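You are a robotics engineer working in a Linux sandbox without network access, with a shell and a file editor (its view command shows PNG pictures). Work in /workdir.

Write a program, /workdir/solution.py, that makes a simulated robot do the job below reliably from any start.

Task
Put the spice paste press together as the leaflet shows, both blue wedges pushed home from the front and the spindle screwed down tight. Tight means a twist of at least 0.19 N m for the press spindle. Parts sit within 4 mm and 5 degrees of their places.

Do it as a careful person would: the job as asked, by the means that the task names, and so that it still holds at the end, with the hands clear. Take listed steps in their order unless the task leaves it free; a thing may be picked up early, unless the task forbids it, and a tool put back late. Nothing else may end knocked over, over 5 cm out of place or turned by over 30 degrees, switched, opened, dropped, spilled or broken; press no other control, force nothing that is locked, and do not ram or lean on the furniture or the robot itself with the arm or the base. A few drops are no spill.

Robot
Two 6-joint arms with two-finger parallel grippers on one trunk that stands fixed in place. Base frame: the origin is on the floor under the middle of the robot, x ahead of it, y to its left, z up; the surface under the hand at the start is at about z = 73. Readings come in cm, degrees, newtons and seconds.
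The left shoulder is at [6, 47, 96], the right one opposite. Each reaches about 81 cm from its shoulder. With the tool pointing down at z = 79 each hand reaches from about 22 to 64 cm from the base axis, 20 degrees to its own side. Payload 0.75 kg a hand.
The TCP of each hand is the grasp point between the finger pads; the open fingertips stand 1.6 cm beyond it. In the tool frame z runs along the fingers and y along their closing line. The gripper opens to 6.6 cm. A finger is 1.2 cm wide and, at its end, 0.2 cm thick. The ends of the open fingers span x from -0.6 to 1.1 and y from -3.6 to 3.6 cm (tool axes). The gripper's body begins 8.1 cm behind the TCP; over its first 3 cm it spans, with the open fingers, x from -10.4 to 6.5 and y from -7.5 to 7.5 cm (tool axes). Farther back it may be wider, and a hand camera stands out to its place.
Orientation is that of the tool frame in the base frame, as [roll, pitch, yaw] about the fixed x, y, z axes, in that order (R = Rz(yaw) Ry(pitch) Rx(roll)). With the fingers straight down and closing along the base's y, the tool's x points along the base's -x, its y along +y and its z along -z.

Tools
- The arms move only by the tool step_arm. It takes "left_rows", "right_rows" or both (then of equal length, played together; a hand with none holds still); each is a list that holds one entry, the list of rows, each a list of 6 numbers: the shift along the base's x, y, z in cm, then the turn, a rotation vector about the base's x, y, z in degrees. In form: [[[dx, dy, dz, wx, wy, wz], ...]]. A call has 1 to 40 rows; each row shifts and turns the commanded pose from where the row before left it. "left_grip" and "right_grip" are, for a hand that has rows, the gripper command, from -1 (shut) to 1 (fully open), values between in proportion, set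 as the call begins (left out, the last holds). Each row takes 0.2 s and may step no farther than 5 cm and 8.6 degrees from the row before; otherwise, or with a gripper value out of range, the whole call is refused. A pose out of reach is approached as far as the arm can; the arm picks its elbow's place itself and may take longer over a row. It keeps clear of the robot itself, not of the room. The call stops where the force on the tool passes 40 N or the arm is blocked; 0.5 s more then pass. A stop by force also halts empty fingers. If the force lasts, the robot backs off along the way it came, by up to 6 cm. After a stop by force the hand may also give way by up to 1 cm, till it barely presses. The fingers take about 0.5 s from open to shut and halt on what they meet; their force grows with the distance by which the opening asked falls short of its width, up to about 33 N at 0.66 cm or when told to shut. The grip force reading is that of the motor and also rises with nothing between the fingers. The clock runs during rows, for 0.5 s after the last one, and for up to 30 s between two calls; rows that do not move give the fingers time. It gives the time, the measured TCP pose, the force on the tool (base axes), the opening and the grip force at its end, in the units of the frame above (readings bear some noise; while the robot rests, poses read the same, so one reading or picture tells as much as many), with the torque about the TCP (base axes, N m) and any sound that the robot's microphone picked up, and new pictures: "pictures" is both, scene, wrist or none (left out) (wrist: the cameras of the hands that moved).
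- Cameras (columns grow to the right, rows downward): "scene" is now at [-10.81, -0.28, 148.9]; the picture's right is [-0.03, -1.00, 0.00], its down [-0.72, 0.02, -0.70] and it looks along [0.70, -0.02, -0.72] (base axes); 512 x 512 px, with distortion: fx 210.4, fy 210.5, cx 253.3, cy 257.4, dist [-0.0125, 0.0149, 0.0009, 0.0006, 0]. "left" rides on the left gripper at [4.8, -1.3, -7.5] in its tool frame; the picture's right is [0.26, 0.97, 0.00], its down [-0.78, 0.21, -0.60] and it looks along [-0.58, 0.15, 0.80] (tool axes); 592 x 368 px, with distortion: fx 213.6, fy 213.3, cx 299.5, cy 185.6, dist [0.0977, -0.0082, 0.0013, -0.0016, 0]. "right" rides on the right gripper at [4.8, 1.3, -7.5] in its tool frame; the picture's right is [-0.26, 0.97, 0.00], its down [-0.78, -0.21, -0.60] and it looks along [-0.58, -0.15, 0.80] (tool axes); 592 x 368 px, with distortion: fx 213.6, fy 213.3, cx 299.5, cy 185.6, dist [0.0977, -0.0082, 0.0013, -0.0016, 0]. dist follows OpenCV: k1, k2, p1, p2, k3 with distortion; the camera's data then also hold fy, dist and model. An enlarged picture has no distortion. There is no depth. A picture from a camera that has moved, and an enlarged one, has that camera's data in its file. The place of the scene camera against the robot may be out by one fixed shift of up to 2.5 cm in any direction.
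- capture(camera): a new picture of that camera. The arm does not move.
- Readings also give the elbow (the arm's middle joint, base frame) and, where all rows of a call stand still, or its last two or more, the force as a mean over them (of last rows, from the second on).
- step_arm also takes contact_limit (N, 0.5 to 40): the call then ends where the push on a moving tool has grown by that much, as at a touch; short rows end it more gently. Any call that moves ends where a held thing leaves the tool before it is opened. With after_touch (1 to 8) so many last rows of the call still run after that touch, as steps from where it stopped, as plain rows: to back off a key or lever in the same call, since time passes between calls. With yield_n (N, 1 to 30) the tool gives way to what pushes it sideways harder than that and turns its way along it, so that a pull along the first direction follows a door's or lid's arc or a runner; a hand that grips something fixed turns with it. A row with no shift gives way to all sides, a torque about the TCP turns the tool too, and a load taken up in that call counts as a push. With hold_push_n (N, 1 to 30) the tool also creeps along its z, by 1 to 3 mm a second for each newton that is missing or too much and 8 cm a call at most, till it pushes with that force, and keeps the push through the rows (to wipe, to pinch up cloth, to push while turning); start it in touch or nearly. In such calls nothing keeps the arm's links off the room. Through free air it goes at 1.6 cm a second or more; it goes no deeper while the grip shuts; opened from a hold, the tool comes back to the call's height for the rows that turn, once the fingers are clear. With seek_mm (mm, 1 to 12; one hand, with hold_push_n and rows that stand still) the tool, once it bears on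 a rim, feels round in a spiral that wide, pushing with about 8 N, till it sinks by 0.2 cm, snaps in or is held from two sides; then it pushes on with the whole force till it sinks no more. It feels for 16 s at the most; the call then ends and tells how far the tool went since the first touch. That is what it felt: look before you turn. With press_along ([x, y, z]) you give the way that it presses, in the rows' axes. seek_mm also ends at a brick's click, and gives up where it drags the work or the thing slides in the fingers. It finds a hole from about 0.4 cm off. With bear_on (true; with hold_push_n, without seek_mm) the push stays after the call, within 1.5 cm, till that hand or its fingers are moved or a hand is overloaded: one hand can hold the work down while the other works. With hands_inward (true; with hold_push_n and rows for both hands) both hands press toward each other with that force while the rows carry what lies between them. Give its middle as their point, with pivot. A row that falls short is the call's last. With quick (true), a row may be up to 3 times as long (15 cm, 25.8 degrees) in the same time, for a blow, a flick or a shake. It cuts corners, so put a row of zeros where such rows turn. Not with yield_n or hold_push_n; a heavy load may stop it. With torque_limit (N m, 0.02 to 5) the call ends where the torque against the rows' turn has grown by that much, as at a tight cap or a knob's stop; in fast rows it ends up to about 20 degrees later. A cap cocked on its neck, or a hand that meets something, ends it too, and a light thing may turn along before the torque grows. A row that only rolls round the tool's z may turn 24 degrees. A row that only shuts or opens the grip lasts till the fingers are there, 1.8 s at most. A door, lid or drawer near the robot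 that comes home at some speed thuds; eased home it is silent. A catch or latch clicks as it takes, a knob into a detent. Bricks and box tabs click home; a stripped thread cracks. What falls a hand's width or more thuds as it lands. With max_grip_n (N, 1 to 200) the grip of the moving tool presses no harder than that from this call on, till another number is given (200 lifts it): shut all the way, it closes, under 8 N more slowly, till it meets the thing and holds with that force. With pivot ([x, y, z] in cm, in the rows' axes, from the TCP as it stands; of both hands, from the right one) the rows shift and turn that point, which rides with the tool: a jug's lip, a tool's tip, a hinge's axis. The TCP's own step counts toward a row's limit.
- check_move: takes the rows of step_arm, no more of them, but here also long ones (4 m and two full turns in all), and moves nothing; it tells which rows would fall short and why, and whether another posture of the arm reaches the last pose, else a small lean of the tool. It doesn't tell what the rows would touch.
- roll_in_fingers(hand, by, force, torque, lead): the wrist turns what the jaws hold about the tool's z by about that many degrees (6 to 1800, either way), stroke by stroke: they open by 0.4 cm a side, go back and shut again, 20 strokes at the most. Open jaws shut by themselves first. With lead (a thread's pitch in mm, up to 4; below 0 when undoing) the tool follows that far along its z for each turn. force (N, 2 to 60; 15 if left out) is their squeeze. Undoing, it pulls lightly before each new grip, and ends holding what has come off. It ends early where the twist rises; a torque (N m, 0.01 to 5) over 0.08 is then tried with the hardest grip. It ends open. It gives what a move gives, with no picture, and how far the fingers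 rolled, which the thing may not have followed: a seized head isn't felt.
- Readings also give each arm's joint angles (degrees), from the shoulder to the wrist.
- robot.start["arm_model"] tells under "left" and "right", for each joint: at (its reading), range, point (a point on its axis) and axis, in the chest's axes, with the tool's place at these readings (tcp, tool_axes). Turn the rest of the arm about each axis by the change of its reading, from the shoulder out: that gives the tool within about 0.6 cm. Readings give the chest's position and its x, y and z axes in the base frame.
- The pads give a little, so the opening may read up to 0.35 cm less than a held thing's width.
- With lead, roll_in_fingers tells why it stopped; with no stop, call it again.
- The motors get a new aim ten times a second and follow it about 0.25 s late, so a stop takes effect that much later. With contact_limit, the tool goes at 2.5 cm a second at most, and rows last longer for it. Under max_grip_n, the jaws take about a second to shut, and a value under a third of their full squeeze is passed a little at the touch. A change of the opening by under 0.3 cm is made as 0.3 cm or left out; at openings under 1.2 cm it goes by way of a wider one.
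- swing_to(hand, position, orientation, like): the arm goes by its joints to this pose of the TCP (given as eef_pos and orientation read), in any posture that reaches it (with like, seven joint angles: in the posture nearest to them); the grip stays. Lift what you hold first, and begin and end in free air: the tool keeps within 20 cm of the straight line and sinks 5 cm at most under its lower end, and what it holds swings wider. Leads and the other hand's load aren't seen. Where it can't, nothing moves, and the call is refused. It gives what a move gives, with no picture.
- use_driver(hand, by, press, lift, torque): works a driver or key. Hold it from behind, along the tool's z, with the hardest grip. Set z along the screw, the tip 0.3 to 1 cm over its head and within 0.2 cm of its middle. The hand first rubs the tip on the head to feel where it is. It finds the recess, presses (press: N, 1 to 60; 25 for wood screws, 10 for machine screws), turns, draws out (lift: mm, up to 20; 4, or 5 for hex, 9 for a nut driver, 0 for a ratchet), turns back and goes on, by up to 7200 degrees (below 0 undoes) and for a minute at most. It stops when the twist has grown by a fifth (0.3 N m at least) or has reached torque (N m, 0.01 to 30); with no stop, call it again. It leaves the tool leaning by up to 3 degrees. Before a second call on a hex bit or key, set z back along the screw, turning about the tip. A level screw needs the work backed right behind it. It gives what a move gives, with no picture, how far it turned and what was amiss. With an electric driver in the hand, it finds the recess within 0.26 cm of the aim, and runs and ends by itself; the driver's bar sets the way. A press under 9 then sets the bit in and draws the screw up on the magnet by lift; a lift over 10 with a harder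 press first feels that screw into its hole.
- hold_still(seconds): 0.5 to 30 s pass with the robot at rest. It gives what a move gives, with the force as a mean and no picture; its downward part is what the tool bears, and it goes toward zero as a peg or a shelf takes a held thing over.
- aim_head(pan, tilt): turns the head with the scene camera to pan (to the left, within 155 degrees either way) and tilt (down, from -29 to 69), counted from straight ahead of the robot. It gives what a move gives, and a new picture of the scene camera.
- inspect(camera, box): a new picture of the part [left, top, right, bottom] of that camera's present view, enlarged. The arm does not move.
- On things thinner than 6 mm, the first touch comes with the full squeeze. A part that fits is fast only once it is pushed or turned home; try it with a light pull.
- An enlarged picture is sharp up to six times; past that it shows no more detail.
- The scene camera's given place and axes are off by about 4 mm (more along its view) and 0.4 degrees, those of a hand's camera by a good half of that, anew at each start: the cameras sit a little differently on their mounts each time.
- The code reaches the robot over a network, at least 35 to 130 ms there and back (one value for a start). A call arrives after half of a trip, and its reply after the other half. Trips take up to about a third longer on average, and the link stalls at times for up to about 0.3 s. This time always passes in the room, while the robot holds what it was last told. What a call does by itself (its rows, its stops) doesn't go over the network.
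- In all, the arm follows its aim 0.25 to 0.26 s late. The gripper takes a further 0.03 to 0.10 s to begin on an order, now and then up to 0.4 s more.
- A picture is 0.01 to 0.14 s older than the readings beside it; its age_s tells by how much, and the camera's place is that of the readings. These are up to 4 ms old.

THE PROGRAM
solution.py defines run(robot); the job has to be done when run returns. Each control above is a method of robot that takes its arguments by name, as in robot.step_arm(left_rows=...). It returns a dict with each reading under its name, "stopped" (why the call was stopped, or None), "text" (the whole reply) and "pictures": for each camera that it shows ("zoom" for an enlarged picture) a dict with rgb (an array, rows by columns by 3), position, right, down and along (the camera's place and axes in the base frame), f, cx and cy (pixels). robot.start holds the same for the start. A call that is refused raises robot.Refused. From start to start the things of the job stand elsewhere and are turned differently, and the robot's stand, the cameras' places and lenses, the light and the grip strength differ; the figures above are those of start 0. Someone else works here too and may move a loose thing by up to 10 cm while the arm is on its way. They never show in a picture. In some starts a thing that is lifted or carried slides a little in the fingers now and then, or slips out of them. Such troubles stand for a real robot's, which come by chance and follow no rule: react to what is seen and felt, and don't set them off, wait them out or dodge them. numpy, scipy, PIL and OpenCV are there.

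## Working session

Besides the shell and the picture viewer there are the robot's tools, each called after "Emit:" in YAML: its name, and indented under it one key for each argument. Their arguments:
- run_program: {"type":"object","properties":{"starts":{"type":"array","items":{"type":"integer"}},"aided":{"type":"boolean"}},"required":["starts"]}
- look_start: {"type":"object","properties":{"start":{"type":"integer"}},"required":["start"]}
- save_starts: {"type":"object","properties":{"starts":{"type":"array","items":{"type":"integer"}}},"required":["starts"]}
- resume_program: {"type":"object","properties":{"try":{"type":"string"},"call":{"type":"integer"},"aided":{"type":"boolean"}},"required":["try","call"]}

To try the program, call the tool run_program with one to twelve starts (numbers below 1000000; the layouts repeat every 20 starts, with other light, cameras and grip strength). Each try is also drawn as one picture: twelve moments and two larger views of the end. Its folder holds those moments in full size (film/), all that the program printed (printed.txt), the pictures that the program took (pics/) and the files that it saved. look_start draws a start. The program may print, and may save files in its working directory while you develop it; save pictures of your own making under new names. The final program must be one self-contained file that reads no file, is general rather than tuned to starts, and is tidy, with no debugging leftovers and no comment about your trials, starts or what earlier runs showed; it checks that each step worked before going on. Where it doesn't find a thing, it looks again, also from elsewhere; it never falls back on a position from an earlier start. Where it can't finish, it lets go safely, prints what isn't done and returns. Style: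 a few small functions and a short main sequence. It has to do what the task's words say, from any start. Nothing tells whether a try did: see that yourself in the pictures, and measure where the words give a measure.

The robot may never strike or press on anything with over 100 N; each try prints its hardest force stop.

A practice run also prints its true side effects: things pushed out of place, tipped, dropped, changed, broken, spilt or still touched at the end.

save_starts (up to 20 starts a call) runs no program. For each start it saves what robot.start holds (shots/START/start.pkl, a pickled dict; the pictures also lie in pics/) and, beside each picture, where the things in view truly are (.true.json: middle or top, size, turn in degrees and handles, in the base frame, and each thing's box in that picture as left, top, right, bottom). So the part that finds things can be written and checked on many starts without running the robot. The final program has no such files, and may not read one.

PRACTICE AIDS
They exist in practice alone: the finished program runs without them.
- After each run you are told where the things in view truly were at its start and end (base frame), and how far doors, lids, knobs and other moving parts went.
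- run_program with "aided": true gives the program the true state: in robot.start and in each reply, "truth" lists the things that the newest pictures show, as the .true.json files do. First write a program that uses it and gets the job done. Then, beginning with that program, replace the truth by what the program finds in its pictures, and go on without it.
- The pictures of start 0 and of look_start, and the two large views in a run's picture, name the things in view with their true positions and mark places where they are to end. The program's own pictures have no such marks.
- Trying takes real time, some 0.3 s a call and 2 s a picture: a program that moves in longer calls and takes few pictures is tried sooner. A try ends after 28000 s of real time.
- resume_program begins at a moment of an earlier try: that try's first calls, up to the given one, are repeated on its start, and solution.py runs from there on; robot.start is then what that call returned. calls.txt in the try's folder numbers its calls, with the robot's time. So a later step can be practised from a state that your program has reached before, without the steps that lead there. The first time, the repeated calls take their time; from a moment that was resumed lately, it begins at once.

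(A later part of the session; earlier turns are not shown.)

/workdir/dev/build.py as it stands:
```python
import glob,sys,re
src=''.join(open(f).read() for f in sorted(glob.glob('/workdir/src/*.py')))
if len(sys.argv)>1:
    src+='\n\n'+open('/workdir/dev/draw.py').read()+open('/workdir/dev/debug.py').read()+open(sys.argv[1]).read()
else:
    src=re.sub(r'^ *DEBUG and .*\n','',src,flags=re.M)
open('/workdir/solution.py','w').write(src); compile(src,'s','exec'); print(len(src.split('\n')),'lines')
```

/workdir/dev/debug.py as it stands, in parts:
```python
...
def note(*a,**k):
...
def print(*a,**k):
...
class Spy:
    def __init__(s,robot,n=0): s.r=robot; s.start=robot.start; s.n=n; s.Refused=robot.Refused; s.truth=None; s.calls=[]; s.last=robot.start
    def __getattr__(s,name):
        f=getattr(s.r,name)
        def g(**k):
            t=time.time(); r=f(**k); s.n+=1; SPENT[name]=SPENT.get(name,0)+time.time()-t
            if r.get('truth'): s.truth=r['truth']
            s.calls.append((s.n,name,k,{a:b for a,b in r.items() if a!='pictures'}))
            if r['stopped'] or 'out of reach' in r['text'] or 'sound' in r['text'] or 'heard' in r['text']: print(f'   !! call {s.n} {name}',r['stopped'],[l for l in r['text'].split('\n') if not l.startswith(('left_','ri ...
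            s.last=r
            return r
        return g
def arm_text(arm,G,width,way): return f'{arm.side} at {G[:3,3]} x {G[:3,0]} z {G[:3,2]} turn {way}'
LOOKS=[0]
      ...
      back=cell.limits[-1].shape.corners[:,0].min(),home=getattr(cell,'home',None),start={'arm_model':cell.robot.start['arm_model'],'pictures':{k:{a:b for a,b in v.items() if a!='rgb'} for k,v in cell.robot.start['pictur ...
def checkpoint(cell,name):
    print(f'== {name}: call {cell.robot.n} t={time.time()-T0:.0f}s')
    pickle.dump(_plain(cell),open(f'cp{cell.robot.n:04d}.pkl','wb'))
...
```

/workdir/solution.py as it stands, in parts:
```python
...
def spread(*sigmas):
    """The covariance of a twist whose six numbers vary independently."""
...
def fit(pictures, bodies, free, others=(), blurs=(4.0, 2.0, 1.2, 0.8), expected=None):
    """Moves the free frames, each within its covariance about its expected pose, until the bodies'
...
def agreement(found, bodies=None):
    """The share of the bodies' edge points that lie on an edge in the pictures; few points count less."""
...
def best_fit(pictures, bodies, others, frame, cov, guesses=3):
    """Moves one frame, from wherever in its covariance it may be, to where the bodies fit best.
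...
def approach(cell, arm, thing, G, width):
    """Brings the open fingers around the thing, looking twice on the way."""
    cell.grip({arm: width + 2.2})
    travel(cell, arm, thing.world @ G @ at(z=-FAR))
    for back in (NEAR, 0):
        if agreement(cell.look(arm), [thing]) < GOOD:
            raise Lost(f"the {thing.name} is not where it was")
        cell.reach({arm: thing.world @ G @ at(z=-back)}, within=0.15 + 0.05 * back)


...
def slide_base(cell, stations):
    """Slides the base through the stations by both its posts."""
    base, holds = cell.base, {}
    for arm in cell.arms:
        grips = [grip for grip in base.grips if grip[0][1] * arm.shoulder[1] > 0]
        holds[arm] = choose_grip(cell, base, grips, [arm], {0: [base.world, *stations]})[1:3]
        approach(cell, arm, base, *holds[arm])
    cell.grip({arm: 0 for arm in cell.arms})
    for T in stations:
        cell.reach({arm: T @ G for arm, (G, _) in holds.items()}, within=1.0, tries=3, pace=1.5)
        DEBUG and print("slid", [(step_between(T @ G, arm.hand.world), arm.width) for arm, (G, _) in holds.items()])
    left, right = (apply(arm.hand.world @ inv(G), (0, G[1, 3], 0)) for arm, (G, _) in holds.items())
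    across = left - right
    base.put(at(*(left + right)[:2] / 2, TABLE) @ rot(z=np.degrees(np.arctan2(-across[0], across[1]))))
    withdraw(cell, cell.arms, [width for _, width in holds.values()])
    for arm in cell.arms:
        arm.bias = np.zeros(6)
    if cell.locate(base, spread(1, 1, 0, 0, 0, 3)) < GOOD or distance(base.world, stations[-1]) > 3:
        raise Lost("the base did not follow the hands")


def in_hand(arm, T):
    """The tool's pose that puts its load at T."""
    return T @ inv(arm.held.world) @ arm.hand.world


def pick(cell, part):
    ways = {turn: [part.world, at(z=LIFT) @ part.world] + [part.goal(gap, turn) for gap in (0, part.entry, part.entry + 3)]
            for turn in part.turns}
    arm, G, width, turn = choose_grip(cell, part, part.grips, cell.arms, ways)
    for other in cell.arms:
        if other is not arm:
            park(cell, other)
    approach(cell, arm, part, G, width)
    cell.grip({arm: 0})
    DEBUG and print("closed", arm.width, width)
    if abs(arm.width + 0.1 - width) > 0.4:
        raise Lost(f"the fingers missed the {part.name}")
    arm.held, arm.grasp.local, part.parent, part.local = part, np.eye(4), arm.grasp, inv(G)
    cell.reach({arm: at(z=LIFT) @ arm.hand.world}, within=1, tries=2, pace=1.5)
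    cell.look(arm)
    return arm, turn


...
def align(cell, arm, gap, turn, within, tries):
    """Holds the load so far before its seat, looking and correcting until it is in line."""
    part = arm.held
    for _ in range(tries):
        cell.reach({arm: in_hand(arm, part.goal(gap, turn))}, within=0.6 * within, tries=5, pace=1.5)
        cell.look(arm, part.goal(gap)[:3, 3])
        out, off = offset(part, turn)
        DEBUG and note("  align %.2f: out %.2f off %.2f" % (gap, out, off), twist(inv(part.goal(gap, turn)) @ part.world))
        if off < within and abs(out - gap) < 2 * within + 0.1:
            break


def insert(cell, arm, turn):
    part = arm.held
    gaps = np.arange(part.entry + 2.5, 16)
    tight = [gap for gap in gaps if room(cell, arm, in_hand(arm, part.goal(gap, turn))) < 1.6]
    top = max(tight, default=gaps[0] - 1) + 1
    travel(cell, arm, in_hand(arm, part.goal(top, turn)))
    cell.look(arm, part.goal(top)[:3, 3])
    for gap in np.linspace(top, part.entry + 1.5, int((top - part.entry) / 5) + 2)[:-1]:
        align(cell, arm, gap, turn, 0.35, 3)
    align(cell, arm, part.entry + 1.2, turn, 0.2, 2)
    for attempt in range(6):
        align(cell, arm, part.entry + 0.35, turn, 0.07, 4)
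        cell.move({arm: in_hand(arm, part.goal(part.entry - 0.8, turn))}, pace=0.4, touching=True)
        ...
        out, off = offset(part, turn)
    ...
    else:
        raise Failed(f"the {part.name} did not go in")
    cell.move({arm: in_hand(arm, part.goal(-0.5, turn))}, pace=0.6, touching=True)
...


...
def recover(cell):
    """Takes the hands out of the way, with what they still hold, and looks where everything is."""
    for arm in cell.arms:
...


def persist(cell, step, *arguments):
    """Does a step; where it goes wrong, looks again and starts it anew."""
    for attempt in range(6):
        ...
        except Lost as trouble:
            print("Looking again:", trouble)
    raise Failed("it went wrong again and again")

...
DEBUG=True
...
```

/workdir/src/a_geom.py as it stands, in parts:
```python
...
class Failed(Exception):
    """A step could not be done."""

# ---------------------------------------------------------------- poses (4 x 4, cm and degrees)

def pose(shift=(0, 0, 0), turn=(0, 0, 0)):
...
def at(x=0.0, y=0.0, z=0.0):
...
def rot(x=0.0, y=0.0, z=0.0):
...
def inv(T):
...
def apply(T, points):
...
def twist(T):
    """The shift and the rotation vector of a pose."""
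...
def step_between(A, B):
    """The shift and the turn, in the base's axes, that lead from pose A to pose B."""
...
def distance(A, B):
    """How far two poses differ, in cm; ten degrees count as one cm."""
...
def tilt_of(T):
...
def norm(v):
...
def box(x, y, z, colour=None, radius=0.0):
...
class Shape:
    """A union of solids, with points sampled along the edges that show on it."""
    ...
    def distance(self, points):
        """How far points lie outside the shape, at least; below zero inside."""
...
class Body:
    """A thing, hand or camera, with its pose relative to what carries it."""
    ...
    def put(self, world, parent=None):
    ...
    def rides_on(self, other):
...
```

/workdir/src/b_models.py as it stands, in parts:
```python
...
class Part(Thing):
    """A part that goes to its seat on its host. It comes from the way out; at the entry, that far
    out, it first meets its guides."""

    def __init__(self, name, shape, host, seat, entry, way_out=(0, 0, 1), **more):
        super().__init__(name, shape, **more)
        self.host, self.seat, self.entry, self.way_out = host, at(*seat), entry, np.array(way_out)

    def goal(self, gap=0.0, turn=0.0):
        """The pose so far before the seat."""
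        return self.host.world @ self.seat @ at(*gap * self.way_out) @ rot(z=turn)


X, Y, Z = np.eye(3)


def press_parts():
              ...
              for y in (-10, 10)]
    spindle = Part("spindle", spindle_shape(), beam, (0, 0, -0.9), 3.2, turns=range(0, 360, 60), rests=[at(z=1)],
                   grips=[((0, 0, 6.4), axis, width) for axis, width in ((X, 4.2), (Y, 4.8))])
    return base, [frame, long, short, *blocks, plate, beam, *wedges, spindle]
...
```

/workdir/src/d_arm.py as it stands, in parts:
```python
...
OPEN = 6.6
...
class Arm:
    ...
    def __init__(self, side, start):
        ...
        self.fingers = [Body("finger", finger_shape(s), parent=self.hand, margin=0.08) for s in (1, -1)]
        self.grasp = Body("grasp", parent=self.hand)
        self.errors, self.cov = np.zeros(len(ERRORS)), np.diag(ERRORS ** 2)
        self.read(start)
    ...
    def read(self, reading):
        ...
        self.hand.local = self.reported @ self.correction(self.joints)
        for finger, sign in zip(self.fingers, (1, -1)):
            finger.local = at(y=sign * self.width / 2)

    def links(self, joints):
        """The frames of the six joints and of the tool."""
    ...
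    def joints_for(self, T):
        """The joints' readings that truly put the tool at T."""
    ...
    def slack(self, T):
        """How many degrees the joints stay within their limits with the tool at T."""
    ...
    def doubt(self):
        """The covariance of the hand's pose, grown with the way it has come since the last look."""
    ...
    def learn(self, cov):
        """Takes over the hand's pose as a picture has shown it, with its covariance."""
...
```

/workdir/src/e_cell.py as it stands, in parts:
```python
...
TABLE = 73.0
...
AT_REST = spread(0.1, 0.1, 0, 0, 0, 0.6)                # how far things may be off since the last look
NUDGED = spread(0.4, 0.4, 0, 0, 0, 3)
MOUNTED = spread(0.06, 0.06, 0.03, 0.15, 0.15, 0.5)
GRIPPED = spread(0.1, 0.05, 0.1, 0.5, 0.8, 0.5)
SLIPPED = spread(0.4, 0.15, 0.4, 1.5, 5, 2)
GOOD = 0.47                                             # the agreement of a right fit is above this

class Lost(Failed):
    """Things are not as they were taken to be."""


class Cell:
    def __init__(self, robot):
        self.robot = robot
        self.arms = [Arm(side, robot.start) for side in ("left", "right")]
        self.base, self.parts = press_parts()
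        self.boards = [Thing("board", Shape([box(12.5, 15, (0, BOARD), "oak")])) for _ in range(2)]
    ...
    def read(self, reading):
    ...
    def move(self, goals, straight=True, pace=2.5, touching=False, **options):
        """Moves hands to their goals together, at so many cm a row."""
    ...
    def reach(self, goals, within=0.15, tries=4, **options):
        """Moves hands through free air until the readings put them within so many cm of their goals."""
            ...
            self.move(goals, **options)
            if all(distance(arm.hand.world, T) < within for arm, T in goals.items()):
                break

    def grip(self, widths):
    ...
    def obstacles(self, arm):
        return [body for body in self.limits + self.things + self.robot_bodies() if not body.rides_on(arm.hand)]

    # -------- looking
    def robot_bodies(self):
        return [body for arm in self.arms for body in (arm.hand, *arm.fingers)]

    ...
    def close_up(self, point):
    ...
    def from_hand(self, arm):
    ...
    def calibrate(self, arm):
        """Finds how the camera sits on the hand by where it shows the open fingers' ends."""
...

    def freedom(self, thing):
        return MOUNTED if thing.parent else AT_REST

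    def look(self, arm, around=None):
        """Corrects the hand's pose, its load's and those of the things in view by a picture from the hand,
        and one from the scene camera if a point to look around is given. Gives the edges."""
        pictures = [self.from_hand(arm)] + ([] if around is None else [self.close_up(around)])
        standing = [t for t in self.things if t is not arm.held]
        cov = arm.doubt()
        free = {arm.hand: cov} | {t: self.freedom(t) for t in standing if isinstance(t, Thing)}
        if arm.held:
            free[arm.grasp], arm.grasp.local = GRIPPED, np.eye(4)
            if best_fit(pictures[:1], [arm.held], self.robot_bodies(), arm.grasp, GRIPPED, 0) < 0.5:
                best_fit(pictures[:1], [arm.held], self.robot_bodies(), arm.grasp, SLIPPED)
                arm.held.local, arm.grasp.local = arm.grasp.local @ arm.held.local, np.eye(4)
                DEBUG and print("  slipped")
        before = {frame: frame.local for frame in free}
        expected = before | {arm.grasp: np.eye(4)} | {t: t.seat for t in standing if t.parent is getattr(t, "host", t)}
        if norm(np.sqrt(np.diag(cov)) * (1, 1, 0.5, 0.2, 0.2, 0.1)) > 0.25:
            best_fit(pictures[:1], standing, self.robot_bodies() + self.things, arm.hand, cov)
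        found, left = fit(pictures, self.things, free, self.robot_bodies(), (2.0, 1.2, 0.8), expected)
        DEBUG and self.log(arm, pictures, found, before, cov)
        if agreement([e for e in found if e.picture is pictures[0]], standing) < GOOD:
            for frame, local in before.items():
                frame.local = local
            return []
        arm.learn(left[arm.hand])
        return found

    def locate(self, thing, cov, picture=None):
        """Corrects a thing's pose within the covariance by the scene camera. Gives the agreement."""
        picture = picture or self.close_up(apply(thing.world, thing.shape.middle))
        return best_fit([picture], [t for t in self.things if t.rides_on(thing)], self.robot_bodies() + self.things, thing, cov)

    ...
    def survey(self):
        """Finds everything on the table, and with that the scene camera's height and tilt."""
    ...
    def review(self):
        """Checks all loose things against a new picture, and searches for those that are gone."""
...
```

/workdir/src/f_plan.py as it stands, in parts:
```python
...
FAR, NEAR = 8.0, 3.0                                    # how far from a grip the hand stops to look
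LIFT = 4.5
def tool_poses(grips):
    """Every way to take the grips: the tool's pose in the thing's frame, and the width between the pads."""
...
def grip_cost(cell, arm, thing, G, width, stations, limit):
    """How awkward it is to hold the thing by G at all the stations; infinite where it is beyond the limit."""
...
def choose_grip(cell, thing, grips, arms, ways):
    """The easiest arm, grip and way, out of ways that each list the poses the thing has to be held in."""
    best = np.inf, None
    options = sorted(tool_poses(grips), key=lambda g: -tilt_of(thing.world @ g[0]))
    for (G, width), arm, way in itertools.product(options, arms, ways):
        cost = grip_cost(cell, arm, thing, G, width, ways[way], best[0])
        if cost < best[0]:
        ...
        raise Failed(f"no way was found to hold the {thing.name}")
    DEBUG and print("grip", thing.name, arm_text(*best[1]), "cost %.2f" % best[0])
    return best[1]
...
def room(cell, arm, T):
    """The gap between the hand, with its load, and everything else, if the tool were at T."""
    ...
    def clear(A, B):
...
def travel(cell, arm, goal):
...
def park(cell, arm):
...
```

```bash
cd /workdir; cp -r src /tmp/src_old; python3 - <<'E'
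import re
def sub(f,a,b):
    s=open(f).read(); assert s.count(a)==1,(f,a,s.count(a)); open(f,'w').write(s.replace(a,b))
B='src/b_models.py'
sub(B,'''    out, it first meets its guides."""

    def __init__(self, name, shape, host, seat, entry, way_out=(0, 0, 1), **more):
        super().__init__(name, shape, **more)
        self.host, self.seat, self.entry, self.way_out = host, at(*seat), entry, np.array(way_out)

    def goal(self, gap=0.0, turn=0.0):
        """The pose so far before the seat."""
        return self.host.world @ self.seat @ at(*gap * self.way_out) @ rot(z=turn)


X, Y, Z = np.eye(3)
''','''    out, it first meets its guides. Its play is how far it may sit off the seat."""

    def __init__(self, name, shape, host, seat, entry, way_out=Z, play=(0.06, 0.06, 0.03, 0.15, 0.15, 0.5), **more):
        super().__init__(name, shape, **more)
        self.host, self.seat, self.entry, self.way_out, self.play = host, at(*seat), entry, way_out, play
        self.sideways = way_out @ Z == 0

    def goal(self, gap=0.0, rise=0.0):
        """The pose so far before the seat; a part that goes in sideways may be raised from its track."""
        return self.host.world @ self.seat @ at(*gap * self.way_out + self.sideways * rise * Z)
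''')
sub(B,'''(0, 0, -0.9), 3.2, turns=range(0, 360, 60), rests=[at(z=1)],
                   grips=''','''(0, 0, 0.45), 1.85, play=(0.06, 0.06, 0.3, 0.5, 0.5, 10),
                   turns=range(0, 360, 60), rests=[at(z=1)],
                   grips=''')
sub('src/a_geom.py','''# ---------------------------------------------------------------- poses (4 x 4, cm and degrees)
''','''class Lost(Failed):
    """Things are not as they were taken to be."""


# ---------------------------------------------------------------- poses (4 x 4, cm and degrees)

X, Y, Z = np.eye(3)

''')
D='src/d_arm.py'
sub(D,'''        self.grasp = Body("grasp", parent=self.hand)
''','''        self.forearm = Body("forearm", Shape([box(3, 3, (-2, 32))], pitch=5), margin=1.0)
        self.grasp = Body("grasp", parent=self.hand)
''')
sub(D,'''        for finger, sign in zip(self.fingers, (1, -1)):
            finger.local''','''        self.forearm.local = self.hand.local @ inv(self.reported) @ self.links(self.joints)[2]
        for finger, sign in zip(self.fingers, (1, -1)):
            finger.local''')
C='src/e_cell.py'
sub(C,'''MOUNTED = spread(0.06, 0.06, 0.03, 0.15, 0.15, 0.5)
''','''ASKEW = spread(0.25, 0.25, 0.6, 3, 3, 3)
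''')
sub(C,'''class Lost(Failed):
    """Things are not as they were taken to be."""


''','')
sub(C,'''            if all(distance(arm.hand.world, T) < within for arm, T in goals.items()):
                break
''','''            if all(distance(arm.hand.world, T) < within for arm, T in goals.items()):
                break
''')
sub(C,'''(arm.hand, *arm.fingers)]''','''(arm.hand, *arm.fingers, arm.forearm)]''')
sub(C,'''        return [body for body in self.limits + self.things + self.robot_bodies() if not body.rides_on(arm.hand)]
''','''        bodies = self.limits + self.things + self.robot_bodies()
        return [body for body in bodies if body is not arm.forearm and not body.rides_on(arm.hand)]
''')
s=open(C).read()
a=s.index('    def freedom(self, thing):'); b=s.index('    def locate(self')
s=s[:a]+'''    def look(self, arm, around=None):
        """Corrects the hand's pose, its load's and those of the things in view by a picture from the hand,
        and one from the scene camera if a point to look around is given. Gives the pictures and the edges."""
        pictures = [self.from_hand(arm)] + ([] if around is None else [self.close_up(around)])
        standing = [t for t in self.things if t is not arm.held]
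        mounted = [p for p in self.parts if p.parent is p.host]
        cov = arm.doubt()
        free = {arm.hand: cov} | {t: AT_REST for t in standing if not t.parent} | {p: spread(*p.play) for p in mounted}
        if arm.held:
            free[arm.grasp], arm.grasp.local = GRIPPED, np.eye(4)
            if best_fit(pictures[:1], [arm.held], self.robot_bodies(), arm.grasp, GRIPPED, 0) < 0.5:
                quality = best_fit(pictures[:1], [arm.held], self.robot_bodies(), arm.grasp, SLIPPED)
                DEBUG and print("  slipped", round(quality, 2), twist(arm.grasp.local))
                arm.held.local, arm.grasp.local = arm.grasp.local @ arm.held.local, np.eye(4)
        before = {frame: frame.local for frame in free}
        expected = before | {arm.grasp: np.eye(4)} | {p: p.seat for p in mounted}
        unsure = norm(np.sqrt(np.diag(cov)) * (1, 1, 0.5, 0.2, 0.2, 0.1)) > 0.25
        for widening in (1, 6) if unsure else (0, 6):
            if widening:
                best_fit(pictures[:1], standing, self.robot_bodies() + self.things, arm.hand, widening * cov)
            found, left = fit(pictures, self.things, free, self.robot_bodies(), (2.0, 1.2, 0.8), expected)
            DEBUG and self.log(arm, pictures, found, before, cov)
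            if agreement([e for e in found if e.picture is pictures[0]], standing) > GOOD:
                arm.learn(left[arm.hand])
                return pictures, found
            for frame, local in before.items():
                frame.local = local
        raise Lost(f"the {arm.side} camera does not show what it should")

'''+s[b:]
open(C,'w').write(s)
F='src/f_plan.py'
sub(F,'''    options = sorted(tool_poses(grips), key=lambda g: -tilt_of(thing.world @ g[0]))
    for (G, width), arm, way in itertools.product(options, arms, ways):
        cost = grip_cost(cell, arm, thing, G, width, ways[way], best[0])''','''    options = sorted(tool_poses(grips), key=lambda g: -tilt_of(thing.world @ g[0]))
    for (G, width), arm, way in itertools.product(options, arms, ways):
        cost = grip_cost(cell, arm, thing, G, width, way, best[0])''')
E
cat > src/g_job.py <<'E'


# ---------------------------------------------------------------- the steps

WORKPLACE = at(34, 2.5, TABLE)                          # where both arms reach the press from above
KNOB = 4.8                                              # the width of the spindle's knob
PITCH = 3.0                                             # of the spindle's thread, in mm
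TIGHT = 0.27                                            # N m, with a margin over the twist asked for


def approach(cell, arm, thing, G, width):
    """Brings the open fingers around the thing, looking twice on the way."""
    cell.grip({arm: width + 2.2})
    travel(cell, arm, thing.world @ G @ at(z=-FAR))
    for back in (NEAR, 0):
        if agreement(cell.look(arm)[1], [thing]) < GOOD:
            raise Lost(f"the {thing.name} is not where it was")
        cell.reach({arm: thing.world @ G @ at(z=-back)}, within=0.15 + 0.05 * back)


def withdraw(cell, arms):
    """Eases the hands, opens the fingers and draws the hands back along them until they are clear."""
    cell.move({arm: arm.hand.world for arm in arms}, touching=True)
    cell.grip({arm: arm.width + 1.3 for arm in arms})
    cell.reach({arm: arm.hand.world @ at(z=-1.0) for arm in arms}, within=1, tries=1)
    goals = {}
    for arm in arms:
        poses = [arm.hand.world @ at(z=-back) for back in range(4, 13, 2)]
        goals[arm] = max(poses, key=lambda T: min(room(cell, arm, T), 2) + min(arm.slack(T), 0))
    cell.reach(goals, within=1, tries=2)


def slide_base(cell, goal):
    """Slides the base by both its posts to the goal, sideways only where it is clear of the boards."""
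    base, holds = cell.base, {}
    near, far = sorted((base.world, goal), key=lambda T: T[0, 3])
    stations = [at(x=near[0, 3] - far[0, 3]) @ far, goal]
    for arm in cell.arms:
        grips = [grip for grip in base.grips if grip[0][1] * arm.shoulder[1] > 0]
        _, holds[arm], width, _ = choose_grip(cell, base, grips, [arm], [[base.world, *stations]])
        approach(cell, arm, base, holds[arm], width)
    cell.grip({arm: 0 for arm in cell.arms})
    biases = [arm.bias for arm in cell.arms]
    try:
        for T in stations:
            cell.reach({arm: T @ G for arm, G in holds.items()}, within=1.0, tries=3, pace=1.5)
            DEBUG and note("slid", [(step_between(T @ G, arm.hand.world), arm.width) for arm, G in holds.items()])
    finally:
        left, right = (apply(arm.hand.world @ inv(G), (0, G[1, 3], 0)) for arm, G in holds.items())
        across = left - right
        base.put(at(*(left + right)[:2] / 2, TABLE) @ rot(z=np.degrees(np.arctan2(-across[0], across[1]))))
        for arm, bias in zip(cell.arms, biases):
            arm.bias = bias
        withdraw(cell, cell.arms)
    if cell.locate(base, spread(1, 1, 0, 0, 0, 3)) < GOOD or distance(base.world, goal) > 3:
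        raise Lost("the base did not follow the hands")
    DEBUG and print("  base off", step_between(goal, base.world))


def in_hand(arm, T):
    """The tool's pose that puts its load at T."""
    return T @ inv(arm.held.world) @ arm.hand.world


def pick(cell, part):
    """Takes the part up with the arm and the grip that suit its way to the seat. Gives the arm."""
    seats = [part.goal(gap) for gap in (0, part.entry, part.entry + 3)]
    ways = [[T, at(z=LIFT) @ T, *seats] for T in (part.world @ rot(z=turn) for turn in part.turns)]
    arm, G, width, way = choose_grip(cell, part, part.grips, cell.arms, ways)
    part.put(way[0])
    for other in cell.arms:
        if other is not arm:
            park(cell, other)
    approach(cell, arm, part, G, width)
    cell.grip({arm: 0})
    DEBUG and note("closed", arm.width, width)
    if abs(arm.width + 0.1 - width) > 0.4:
        raise Lost(f"the fingers missed the {part.name}")
    arm.held, arm.grasp.local, part.parent, part.local = part, np.eye(4), arm.grasp, inv(G)
    cell.reach({arm: at(z=LIFT) @ arm.hand.world}, within=1, tries=2, pace=1.5)
    cell.look(arm)
    return arm


def offset(part, rise=0.0):
    """How far the part is out along its way in, and how far its front is off that line."""
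    moved = apply(inv(part.goal(0, rise)) @ part.world, part.shape.corners) - part.shape.corners
    out = moved @ part.way_out
    front = part.shape.corners @ part.way_out < (part.shape.corners @ part.way_out).min() + 0.5
    return out[front].mean(), norm(moved - out[:, None] * part.way_out)[front].max()


def align(cell, arm, gap, within, tries):
    """Holds the load so far before its seat, looking and correcting until it is in line."""
    part = arm.held
    for _ in range(tries):
        cell.reach({arm: in_hand(arm, part.goal(gap, 0.25))}, within=0.6 * within, tries=5, pace=1.5)
        cell.look(arm, part.goal(gap)[:3, 3])
        out, off = offset(part, 0.25)
        DEBUG and note("  align %.2f: out %.2f off %.2f" % (gap, out, off), twist(inv(part.goal(gap)) @ part.world))
        if off < within and abs(out - gap) < 2 * within + 0.1:
            break


def push(cell, arm, gap):
    """Pushes the load toward so far before its seat. Gives how far out it is seen to be then."""
    part = arm.held
    cell.move({arm: in_hand(arm, part.goal(gap, -0.2))}, pace=0.5, touching=True)
    cell.look(arm, part.goal()[:3, 3])
    DEBUG and note("  push %.2f: out %.2f off %.2f" % (gap, *offset(part)), twist(inv(part.goal()) @ part.world), cell.robot.force(arm))
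    return offset(part)[0]


def present(cell, arm):
    """Carries the load to a little before its guides."""
    part = arm.held
    gaps = np.arange(part.entry + 2.5, 16)
    tight = [gap for gap in gaps if room(cell, arm, in_hand(arm, part.goal(gap, 1.8))) < 1.6]
    top = max(tight, default=gaps[0] - 1) + 1
    travel(cell, arm, in_hand(arm, part.goal(top, 1.8)))
    cell.look(arm, part.goal(top)[:3, 3])
    for gap in np.linspace(top, part.entry + 1.5, int((top - part.entry) / 5) + 2)[:-1]:
        align(cell, arm, gap, 0.35, 3)
    align(cell, arm, part.entry + 1.2, 0.2, 2)


def insert(cell, arm):
    """Sets the load into its guides, trying again where it meets their rim, and pushes it home."""
    part = arm.held
    for attempt in range(6):
        align(cell, arm, part.entry + 0.35, 0.07, 4)
        if part.sideways:
            cell.move({arm: in_hand(arm, part.goal(part.entry + 0.35, -0.2 - 0.1 * attempt))}, pace=0.5, touching=True)
        if push(cell, arm, part.entry - 0.8) < part.entry - 0.3:
            DEBUG and print("  pecks", attempt + 1)
            for beyond in (0.5, 0.8, 1.1):
                if push(cell, arm, -beyond) < (0.2 if part.sideways else 0.8):
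                    return
    raise Lost(f"the {part.name} did not go in")


def check_seat(cell, arm, part):
    """Makes sure that the part, now let go, is seen on its seat and not better beside it."""
    pictures, found = cell.look(arm, part.goal()[:3, 3])
    seated, local = agreement(found, [part]), part.local
    free = best_fit(pictures, [part], cell.things + cell.robot_bodies(), part, ASKEW)
    DEBUG and print("  seat %.2f free %.2f" % (seated, free), twist(inv(part.goal()) @ part.world))
    if free > seated + 0.12 and distance(part.world, part.goal()) > 0.35:
        part.put(part.world)
        raise Lost(f"the {part.name} is not on its seat")
    part.local = local


def mount(cell, part):
    arm = next((arm for arm in cell.arms if arm.held is part), None) or pick(cell, part)
    DEBUG and checkpoint(cell, "picked " + part.name, quiet=True)
    present(cell, arm)
    try:
        insert(cell, arm)
    except Lost:
        way = part.goal(part.entry + 2)[:3, 3] - part.goal(offset(part)[0])[:3, 3]
        cell.reach({arm: at(*way) @ arm.hand.world}, within=1, tries=1, pace=1.0)
        raise
    part.put(part.goal(), part.host)
    arm.held = None
    withdraw(cell, [arm])
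    check_seat(cell, arm, part)


def tighten(cell, spindle):
    """Screws the spindle down until the twist is reached."""
    def ease(arm, G):
        tools = [spindle.host.world @ G @ at(z=-back) for back in (0, FAR)]
        return min(10, *map(arm.slack, tools)) - 0.05 * abs(arm.joints_for(tools[0])[5] + 70)

    grips = [spindle.seat @ at(z=6.2) @ rot(z=yaw) @ rot(y=180) for yaw in range(0, 360, 15)]
    arm, G = max(itertools.product(cell.arms, grips), key=lambda hold: ease(*hold))
    for other in cell.arms:
        if other is not arm:
            park(cell, other)
    approach(cell, arm, spindle.host, G, KNOB)
    for _ in range(4):
        start = arm.joints
        reply = cell.read(cell.robot.roll_in_fingers(hand=arm.side, by=1800, force=20, torque=TIGHT, lead=PITCH))
        DEBUG and print("  roll", start, arm.joints, reply["stopped"], reply.get("fingers rolled"), reply.get("strokes"), arm.width)
        arm.command = arm.joints + arm.bias
        if reply["stopped"]:
            break
        cell.grip({arm: OPEN})
        cell.reach({arm: spindle.host.world @ at(z=-1.0) @ G}, straight=False)
    spindle.seat = at(z=-0.9)
    spindle.local = spindle.seat
    withdraw(cell, [arm])


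def recover(cell):
    """Takes the hands out of the way, with what they still hold, and looks where everything is."""
    for arm in cell.arms:
        if arm.held and arm.width < 0.1:
            arm.held.put(arm.held.world)
            cell.things.remove(arm.held)
            arm.held = None
        if not arm.held and room(cell, arm, arm.hand.world) < 2:
            withdraw(cell, [arm])
    for arm in cell.arms:
        park(cell, arm)
    cell.review()


def persist(cell, step, *arguments):
    """Does a step; where it goes wrong, looks again and starts it anew."""
    for attempt in range(6):
        try:
            if attempt:
                recover(cell)
            return step(cell, *arguments)
        except Lost as trouble:
            print("Looking again:", trouble)
            DEBUG and checkpoint(cell, "lost")
    raise Failed("it went wrong again and again")
E
python3 - <<'E'
def sub(f,a,b):
    s=open(f).read(); assert s.count(a)==1,(f,a,s.count(a)); open(f,'w').write(s.replace(a,b))
D='/workdir/dev/debug.py'
sub(D,"def arm_text(arm,G,width,way): return f'{arm.side} at {G[:3,3]} x {G[:3,0]} z {G[:3,2]} turn {way}'","def arm_text(arm,G,width,way): return f'{arm.side} at {G[:3,3]} x {G[:3,0]} z {G[:3,2]}'")
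sub(D,"""def checkpoint(cell,name):
    print(f'==""","""def checkpoint(cell,name,quiet=False):
    (note if quiet else print)(f'==""")
sub(D,"    def __getattr__(s,name):","    def force(s,arm): return next(np.array(r[arm.side+'_force']) for _,_,_,r in s.calls[::-1] if arm.side+'_force' in r)\n    def __getattr__(s,name):")
sub('/workdir/src/f_plan.py','DEBUG and print("grip"','DEBUG and note("grip"')
E
cat > dev/t1.py <<'E'
@guarded
def run(robot,spy):
    cell=spy[0]=Cell(Spy(robot))
    for arm in cell.arms: park(cell,arm); cell.calibrate(arm)
    cell.survey(); print()
    cell.home=cell.base.world
    checkpoint(cell,'surveyed')
    persist(cell,slide_base,WORKPLACE)
    checkpoint(cell,'slid')
    for part in cell.parts:
        persist(cell,mount,part); checkpoint(cell,'mounted '+part.name)
    persist(cell,tighten,cell.parts[-1]); checkpoint(cell,'tight')
    persist(cell,slide_base,cell.home); checkpoint(cell,'back')
    for arm in cell.arms: park(cell,arm)
E
python3 dev/build.py dev/t1.py; python3 -m pyflakes solution.py 2>&1 | head
```

```text
1351 lines
python3.13: No module named pyflakes
```

Emit:
run_program:
  starts: [0,1,2]

```text
start 0: the program ran to its end; ended at 732 s after 599 calls; force stops 0; side effects: none; picture: runs/027_start0/film.png
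truly, at the start (base frame, cm): paste press base middle [52.0, 2.0, 80.7], turned -90.0 degrees; mould frame middle [64.2, 37.5, 75.5], turned -90.0 degrees; long divider middle [54.5, 37.5, 75.5], turned -90.0 degrees; short divider middle [48.8, 37.5, 75.5], turned -90.0 degrees; red press block middle [48.4, -17.4, 76.1], turned 2.0 degrees; red press block middle [49.0, -32.2, 76.1], turned 2.0 degrees; black press block middle [48.7, -24.8, 76.1], turned 2.0 degrees; black press block middle [49.3, -39.6, 76.1], turned 2.0 degrees; pressure plate middle [66.0, -27.7, 74.9], turned -88.0 degrees; press beam middle [57.5, -28.1, 74.9], turned -88.0 degrees; locking wedge middle [51.9, 25.0, 74.7], turned -90.0 degrees; locking wedge middle [51.9, 19.8, 74.7], turned -90.0 degrees; press spindle middle [64.5, 22.0, 77.9], turned -90.0 degrees; parts board middle [58.0, 31.5, 75.4], turned -90.0 degrees; parts board middle [57.5, -28.1, 73.4], turned -88.0 degrees
truly, at the end (base frame, cm): paste press base middle [31.6, 2.8, 80.7], turned -87.0 degrees; mould frame middle [31.5, 2.8, 78.2], turned -87.0 degrees; long divider middle [31.5, 2.7, 78.2], turned 92.0 degrees; short divider middle [31.4, 2.7, 78.2], turned -177.0 degrees; red press block middle [29.0, 6.1, 78.8], turned -88.0 degrees; black press block middle [29.3, -0.8, 78.8], turned 93.0 degrees; pressure plate middle [30.9, 2.6, 85.3], turned -87.0 degrees; press beam middle [57.5, -28.1, 74.9], turned -88.0 degrees; locking wedge middle [51.9, 25.0, 74.7], turned -90.0 degrees; locking wedge middle [51.9, 19.8, 74.7], turned -90.0 degrees; press spindle middle [64.5, 22.0, 77.9], turned -90.0 degrees
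truly, parts that move: second towel arm turns from 0 (shut) to 122 (open) degrees: 77 at the start, 77 to 77 on the way, 77 at the end
all 530 step_arm None ["right hand out of reach, approached as far as the arm can: row 4 (row 4: the arm would meet the robot's body; short by 0.4 cm and 2.0 degrees)"]
   !! call 531 step_arm None ["right hand out of reach, approached as far as the arm can: row 1 (row 1: the arm would meet the robot's body; short by 1.3 cm and 1.0 degrees)"]
   !! call 532 step_arm None ["right hand out of reach, approached as far as the arm can: row 1 (row 1: the arm would meet the robot's body; short by 1.3 cm and 1.0 degrees)"]
   !! call 537 step_arm None ["right hand out of reach, approached as far as the arm can: row 1 (row 1: the arm would meet the robot's body; short by 0.4 cm and 1.0 degrees)"]
   !! call 538 step_arm None ["right hand out of reach, approached as far as the arm can: row 1 (row 1: the arm would meet the robot's body; short by 1.4 cm and 1.0 degrees)"]
   !! call 539 step_arm None ["right hand out of reach, approached as far as the arm can: row 1 (row 1: the arm would meet the robot's body; short by 1.3 cm and 1.0 degrees)"]
  slipped 0.69 [-0.47 -0.01 -0.04  0.49  8.42  6.24]
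   !! call 555 step_arm stopped in row 10 (right hand): the held thing left the tool; the commanded pose is now the measured one ['stopped in row 10 (right hand): the held thing left the tool; the commanded pose is now the measured one']
Looking again: stopped in row 10 (right hand): the held thing left the tool; the commanded pose is now the measured one
== lost: call 556 t=1061s
gone: ['base', 'pressure plate']
base 0.0 Looking again: the base was not found
== lost: call 567 t=1085s
gone: ['base', 'pressure plate']
base 0.0 Looking again: the base was not found
== lost: call 575 t=1110s
gone: ['base', 'pressure plate']
base 0.0 Looking again: the base was not found
== lost: call 583 t=1132s
gone: ['base', 'pressure plate']
base 0.0 Looking again: the base was not found
== lost: call 591 t=1155s
gone: ['base', 'pressure plate']
base 0.0 Looking again: the base was not found
== lost: call 599 t=1177s
Traceback (most recent call last):
  File "solution.py", line 1332, in run
    try: main(robot,spy)
         ~~~~^^^^^^^^^^^
  File "solution.py", line 1347, in run
    persist(cell,mount,part); checkpoint(cell,'mounted '+part.name)
    ~~~~~~~^^^^^^^^^^^^^^^^^
  File "solution.py", line 1246, in persist
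    raise Failed("it went wrong again and again")
<run_path>.Failed: it went wrong again and again
real time 1177 {'step_arm': 865, 'capture': 64, 'aim_head': 1, 'inspect': 101}

start 1: the program ran to its end; ended at 8 s after 8 calls; force stops 0; side effects: none; picture: runs/027_start1/film.png
truly, at the start (base frame, cm): paste press base middle [52.0, -3.0, 80.7], turned -90.0 degrees; mould frame middle [64.2, 32.5, 75.5], turned -90.0 degrees; long divider middle [54.5, 32.5, 75.5], turned -90.0 degrees; short divider middle [48.8, 32.5, 75.5], turned -90.0 degrees; red press block middle [49.8, -24.8, 76.1], turned -4.0 degrees; red press block middle [48.8, -39.6, 76.1], turned -4.0 degrees; black press block middle [49.3, -32.2, 76.1], turned -4.0 degrees; black press block middle [48.4, -47.0, 76.1], turned -4.0 degrees; pressure plate middle [66.2, -37.0, 74.9], turned -94.0 degrees; press beam middle [57.8, -36.5, 74.9], turned -94.0 degrees; locking wedge middle [51.9, 20.0, 74.7], turned -90.0 degrees; locking wedge middle [51.9, 14.8, 74.7], turned -90.0 degrees; press spindle middle [64.5, 17.0, 77.9], turned -90.0 degrees
truly, at the end (base frame, cm): paste press base middle [52.0, -3.0, 80.7], turned -90.0 degrees; mould frame middle [64.2, 32.5, 75.5], turned -90.0 degrees; long divider middle [54.5, 32.5, 75.5], turned -90.0 degrees; short divider middle [48.8, 32.5, 75.5], turned -90.0 degrees; red press block middle [49.8, -24.8, 76.1], turned -4.0 degrees; red press block middle [48.8, -39.6, 76.1], turned -4.0 degrees; black press block middle [49.3, -32.2, 76.1], turned -4.0 degrees; black press block middle [48.4, -47.0, 76.1], turned -4.0 degrees; pressure plate middle [66.2, -37.0, 74.9], turned -94.0 degrees; press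 beam middle [57.8, -36.5, 74.9], turned -94.0 degrees; locking wedge middle [51.9, 20.0, 74.7], turned -90.0 degrees; locking wedge middle [51.9, 14.8, 74.7], turned -90.0 degrees; press spindle middle [64.5, 17.0, 77.9], turned -90.0 degrees
camera left [ 4.72 -1.15 -7.48] 0.5
camera right [ 4.95  1.6  -7.73] 0.52
base 1.22 board 1.6 board 1.5 mould 1.32 spind 1.2 beam 1.36 red b 1.26 red b 1.24 black 1.32 black 1.3 wedge 1.47 wedge 1.46 press 1.26 long  0.86 Traceback (most recent call last):
  File "solution.py", line 1332, in run
    try: main(robot,spy)
         ~~~~^^^^^^^^^^^
  File "solution.py", line 1341, in run
    cell.survey(); print()
    ~~~~~~~~~~~^^
  File "solution.py", line 916, in survey
    self.find(part, picture)
    ~~~~~~~~~^^^^^^^^^^^^^^^
  File "solution.py", line 899, in find
    raise Lost(f"the {thing.name} was not found")
<run_path>.Lost: the long divider was not found
real time 37 {'step_arm': 5, 'capture': 1, 'aim_head': 2, 'inspect': 2}

start 2: the program ran to its end; ended at 700 s after 581 calls; force stops 1, the hardest at 40 N; side effects: none; picture: runs/027_start2/film.png
truly, at the start (base frame, cm): paste press base middle [52.0, 2.0, 80.7], turned -90.0 degrees; mould frame middle [64.2, 37.5, 75.5], turned -90.0 degrees; long divider middle [54.5, 37.5, 75.5], turned -90.0 degrees; short divider middle [48.8, 37.5, 75.5], turned -90.0 degrees; red press block middle [48.3, -17.2, 76.1], turned 4.0 degrees; red press block middle [49.2, -32.0, 76.1], turned 4.0 degrees; black press block middle [48.8, -24.6, 76.1], turned 4.0 degrees; black press block middle [49.7, -39.4, 76.1], turned 4.0 degrees; pressure plate middle [66.2, -27.2, 74.9], turned -86.0 degrees; press beam middle [57.7, -27.8, 74.9], turned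 -86.0 degrees; locking wedge middle [51.9, 25.0, 74.7], turned -90.0 degrees; locking wedge middle [51.9, 19.8, 74.7], turned -90.0 degrees; press spindle middle [64.5, 22.0, 77.9], turned -90.0 degrees; parts board middle [57.7, -27.8, 73.4], turned -86.0 degrees
truly, at the end (base frame, cm): paste press base middle [34.0, 2.1, 80.7], turned -90.0 degrees; mould frame middle [34.0, 2.1, 78.2], turned -90.0 degrees; long divider middle [33.9, 2.1, 78.2], turned 90.0 degrees; short divider middle [34.0, 2.0, 78.2], turned 0.0 degrees; red press block middle [36.1, 5.5, 78.8], turned 90.0 degrees; red press block middle [31.7, 5.5, 78.8], turned -90.0 degrees; black press block middle [31.7, -1.4, 78.8], turned 90.0 degrees; black press block middle [36.3, -1.4, 78.8], turned -90.0 degrees; pressure plate middle [66.2, -27.2, 74.9], turned -86.0 degrees; press beam middle [57.7, -27.8, 74.9], turned -86.0 degrees; locking wedge middle [51.9, 25.0, 74.7], turned -90.0 degrees; locking wedge middle [51.9, 19.8, 74.7], turned -90.0 degrees; press spindle middle [64.5, 22.0, 77.9], turned -90.0 degrees
truly, parts that move: second towel arm turns from 0 (shut) to 122 (open) degrees: 77 at the start, 77 to 77 on the way, 77 at the end
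ge 1.46 wedge 1.46 press 1.12 long  1.2 short 1.26 
== surveyed: call 9 t=38s
   !! call 34 step_arm stopped in row 1 (right hand): the force on the tool passed its limit at 40 N (the readings are from after the stop); the commanded pose is now the measured one ['stops so far: 1, the hardest at 40 N', 'stopped in row 1 (right hand): the force on the tool passed its limit at 40 N (the readings are from after the stop); the commanded pose is now the measured one']
  base off [-0.51 -0.32  0.    0.    0.   -0.05]
== slid: call 37 t=118s
  pecks 1
  seat 0.77 free 0.76 [ 0.04 -0.07  0.02 -0.03 -0.17  0.1 ]
== mounted mould frame: call 97 t=215s
  pecks 1
  seat 0.80 free 0.82 [ 0.03 -0.03  0.03  0.44 -0.56 -0.17]
== mounted long divider: call 152 t=323s
  pecks 1
  seat 0.64 free 0.80 [-0.03 -0.23  0.05 -3.82  0.2  -0.05]
Looking again: the short divider is not on its seat
== lost: call 215 t=435s
gone: []
  pecks 1
  seat 0.77 free 0.79 [-0.27  0.12  0.7   3.59 -1.88 -0.33]
== mounted short divider: call 292 t=593s
  pecks 1
  seat 0.65 free 0.67 [-0.15 -0.01  0.02 -0.15 -0.13 -0.1 ]
== mounted red block: call 367 t=713s
  pecks 1
  seat 0.65 free 0.63 [ 0.13  0.    0.75 -1.86 -0.27 -3.31]
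== mounted red block: call 428 t=804s
  pecks 1
  seat 0.64 free 0.67 [ 0.15  0.08  0.17  1.25 -0.58 -0.15]
== mounted black block: call 490 t=898s
  pecks 1
  seat 0.51 free 0.66 [-0.14  0.01  0.81  2.95  0.7   0.54]
Looking again: the black block is not on its seat
== lost: call 539 t=983s
gone: ['black block']
black 0.78 Looking again: the black block was not found
== lost: call 549 t=1006s
gone: ['black block']
black 0.81 Looking again: the black block was not found
== lost: call 557 t=1026s
gone: ['black block']
black 0.8 Looking again: the black block was not found
== lost: call 565 t=1046s
gone: ['black block']
black 0.81 Looking again: the black block was not found
== lost: call 573 t=1065s
gone: ['black block']
black 0.8 Looking again: the black block was not found
== lost: call 581 t=1084s
Traceback (most recent call last):
  File "solution.py", line 1332, in run
    try: main(robot,spy)
         ~~~~^^^^^^^^^^^
  File "solution.py", line 1347, in run
    persist(cell,mount,part); checkpoint(cell,'mounted '+part.name)
    ~~~~~~~^^^^^^^^^^^^^^^^^
  File "solution.py", line 1246, in persist
    raise Failed("it went wrong again and again")
<run_path>.Failed: it went wrong again and again
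real time 1084 {'step_arm': 796, 'capture': 61, 'aim_head': 2, 'inspect': 93}
```

```bash
cd /workdir; grep -v '^    look' runs/027_start0/log.txt | cut -c1-170 | grep -v '^  align' | head -100
```

```text
camera left [ 4.7  -1.36 -7.64] 0.49
camera right [ 4.69  1.48 -7.61] 0.5
base 1.22 board 1.61 board 1.58 mould 1.33 spind 1.19 beam 1.44 red b 1.39 red b 1.27 black 1.32 black 1.28 wedge 1.43 wedge 1.43 press 1.17 long  1.21 short 1.21 
== surveyed: call 8 t=37s
grip base left at [0.   9.7  6.17] x [ 0.    0.87 -0.5 ] z [ 0.   -0.5  -0.87] cost 0.60
grip base right at [  0.3  -10.     5.47] x [-0.87  0.   -0.5 ] z [ 0.5   0.   -0.87] cost 0.60
slid [(array([ 0.43,  0.39, -0.13,  0.1 ,  0.01,  1.62]), 2.59), (array([ 0.2 ,  0.64, -0.07, -0.53, -0.87,  1.91]), 2.19)]
slid [(array([-0.07, -0.09, -0.12,  0.31,  0.37,  0.8 ]), 2.59), (array([-0.51,  0.12, -0.05, -0.72,  0.34,  0.39]), 2.2)]
  base off [ 0.24 -0.14 -0.   -0.    0.    1.72]
== slid: call 37 t=119s
grip mould frame left at [-4.8  -2.85  3.2 ] x [0. 1. 0.] z [ 0.  0. -1.] cost 0.00
closed 0.72 0.8
== picked mould frame: call 52 t=146s
  push 0.25: out 0.05 off 0.06 [-0.    0.03  0.05 -0.05 -0.2   0.24] [ 1.9 -3.9  3.4]
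  pecks 1
  push -0.50: out 0.05 off 0.10 [ 0.03 -0.06  0.05  0.07 -0.35  0.24] [-7.8 15.9  9.5]
  seat 0.77 free 0.76 [ 0.03 -0.07  0.03  0.03 -0.17  0.19]
== mounted mould frame: call 90 t=203s
grip long divider left at [ 0.   -2.75  3.8 ] x [0. 1. 0.] z [ 0.  0. -1.] cost 0.70
closed 0.29 0.4
== picked long divider: call 102 t=227s
  push 2.60: out 2.26 off 0.09 [-0.04  0.07  2.26  0.27  0.38 -0.08] [-0.4  0.4  2.4]
  pecks 1
  push -0.50: out 0.05 off 0.07 [ 0.01 -0.07  0.05 -0.06 -0.09 -0.12] [ 2.3 -0.2 17.2]
  seat 0.83 free 0.83 [ 0.02 -0.07  0.05 -0.11 -0.22  0.  ]
== mounted long divider: call 133 t=289s
grip short divider left at [-2.45  0.    3.8 ] x [1. 0. 0.] z [ 0.  0. -1.] cost 0.74
closed 0.28 0.4
== picked short divider: call 144 t=306s
  push 2.60: out 1.95 off 0.18 [ 0.16  0.07  1.95  0.42 -0.31  0.21] [ 2.5 -2.9  2.9]
  pecks 1
  push -0.50: out 0.02 off 0.09 [ 0.04 -0.07  0.02  0.22 -0.46 -0.14] [ 1.8 -2.6 19.4]
  seat 0.68 free 0.78 [-0.   -0.32 -0.07 -4.33  0.1   0.02]
== mounted short divider: call 205 t=413s
grip red block right at [0.   0.34 4.69] x [ 0.   -0.97 -0.26] z [ 0.    0.26 -0.97] cost 1.88
Looking again: the red block is not where it was
== lost: call 213 t=431s
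gone: []
grip red block right at [0.   0.34 4.69] x [ 0.   -0.97 -0.26] z [ 0.    0.26 -0.97] cost 1.89
closed 1.09 1.2
== picked red block: call 237 t=479s
  push 2.60: out 1.89 off 0.23 [-0.15 -0.14  1.89 -1.14  0.56  0.3 ] [2.7 3.8 2.7]
  pecks 1
  slipped 0.61 [-0.14 -0.01 -0.42 -0.22 -6.52  0.32]
  push -0.50: out 0.35 off 0.69 [-0.08  0.65  0.35  7.53  0.55  0.03] [ 3.8  4.6 16.6]
  seat 0.62 free 0.65 [ 0.09 -0.1  -0.   -1.   -1.72 -0.33]
== mounted red block: call 287 t=559s
grip red block right at [ 0.   -0.35  4.55] x [0.   0.99 0.13] z [ 0.    0.13 -0.99] cost 1.74
closed 1.09 1.2
== picked red block: call 298 t=579s
  push 2.60: out 1.73 off 0.21 [-0.11 -0.18  1.73 -0.28  0.71  0.06] [1.  3.3 2.7]
  pecks 1
  push -0.50: out 0.01 off 0.09 [ 0.01  0.08  0.01  1.25 -0.29  0.11] [ 2.4  2.2 18.2]
  seat 0.63 free 0.68 [ 0.05  0.06  0.19 -0.7  -0.81 -0.51]
== mounted red block: call 339 t=644s
grip black block right at [ 0.   -0.35  4.6 ] x [0. 1. 0.] z [ 0.  0. -1.] cost 1.39
closed 1.1 1.2
== picked black block: call 352 t=666s
  push 2.60: out 2.53 off 0.17 [-0.15 -0.04  2.53  0.04  0.55 -0.14] [1.4 2.8 3.2]
  pecks 1
  slipped 0.61 [ 0.1   0.09 -0.87 -1.58 -6.44  0.39]
  push -0.50: out 0.84 off 0.29 [ 0.21 -0.18  0.84 -4.41 -2.36 -0.02] [ 2.9  2.4 13.9]
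  push -0.80: out 0.65 off 0.30 [ 0.26 -0.02  0.65 -1.01 -0.57 -0.64] [5.  7.6 6. ]
  seat 0.65 free 0.66 [ 0.11  0.05  0.03  0.49 -1.35 -0.87]
== mounted black block: call 398 t=740s
grip black block right at [0.   0.35 4.6 ] x [ 0. -1.  0.] z [ 0.  0. -1.] cost 1.51
closed 1.09 1.2
== picked black block: call 411 t=757s
  push 2.60: out 2.26 off 0.17 [-0.08 -0.12  2.26 -0.5   0.57  0.39] [0.6 2.  3.2]
  pecks 1
  slipped 0.64 [ 0.18  0.04 -0.59 -1.2  -5.27  0.96]
  push -0.50: out 0.58 off 0.36 [-0.17  0.28  0.58  5.6   1.23 -0.3 ] [ 2.6  3.5 17.4]
  seat 0.59 free 0.60 [ 0.04  0.06  1.14  4.34 -2.68 -0.6 ]
== mounted black block: call 464 t=834s
grip pressure plate right at [-0.3   0.    2.68] x [0.87 0.   0.5 ] z [ 0.5   0.   -0.87] cost 0.96
closed 2.5 2.6
== picked pressure plate: call 477 t=854s
  slipped 0.75 [ 0.05  0.08  0.05  1.54 -9.03  0.48]
  push 2.40: out 2.69 off 0.17 [ 0.06 -0.05  2.69  2.33  7.77 -0.24] [0.7 1.3 4. ]
  pecks 1
  push -0.50: out 2.37 off 0.15 [ 0.13 -0.04  2.37  1.26  0.87 -0.05] [ -8.1 -20.   23.3]
  slipped 0.7 [  0.16   0.06  -0.69   1.86 -14.24   1.41]
  push -0.80: out 2.37 off 0.20 [ 0.05  0.06  2.37  3.94 11.47 -0.16] [ -8.8 -21.3  22.7]
  push -1.10: out 2.26 off 0.24 [ 0.06  0.07  2.26  4.39 10.05 -0.34] [ -6.  -16.   14.8]
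   !! call 530 step_arm None ["right hand out of reach, approached as far as the arm can: row 4 (row 4: the arm would meet the robot's body; short by 0.4 cm and 2.0 degre
   !! call 531 step_arm None ["right hand out of reach, approached as far as the arm can: row 1 (row 1: the arm would meet the robot's body; short by 1.3 cm and 1.0 degre
   !! call 532 step_arm None ["right hand out of reach, approached as far as the arm can: row 1 (row 1: the arm would meet the robot's body; short by 1.3 cm and 1.0 degre
   !! call 537 step_arm None ["right hand out of reach, approached as far as the arm can: row 1 (row 1: the arm would meet the robot's body; short by 0.4 cm and 1.0 degre
   !! call 538 step_arm None ["right hand out of reach, approached as far as the arm can: row 1 (row 1: the arm would meet the robot's body; short by 1.4 cm and 1.0 degre
   !! call 539 step_arm None ["right hand out of reach, approached as far as the arm can: row 1 (row 1: the arm would meet the robot's body; short by 1.3 cm and 1.0 degre
  slipped 0.69 [-0.47 -0.01 -0.04  0.49  8.42  6.24]
  push 2.40: out 3.48 off 0.94 [-0.69 -0.27  3.48 -2.46  4.11 -1.08] [  0.2 -21.1  29.8]
   !! call 555 step_arm stopped in row 10 (right hand): the held thing left the tool; the commanded pose is now the measured one ['stopped in row 10 (right hand): the hel
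Looking again: stopped in row 10 (right hand): the held thing left the tool; the commanded pose is now the measured one
== lost: call 556 t=1061s
gone: ['base', 'pressure plate']
base 0.0 Looking again: the base was not found
== lost: call 567 t=1085s
gone: ['base', 'pressure plate']
base 0.0 Looking again: the base was not found
```

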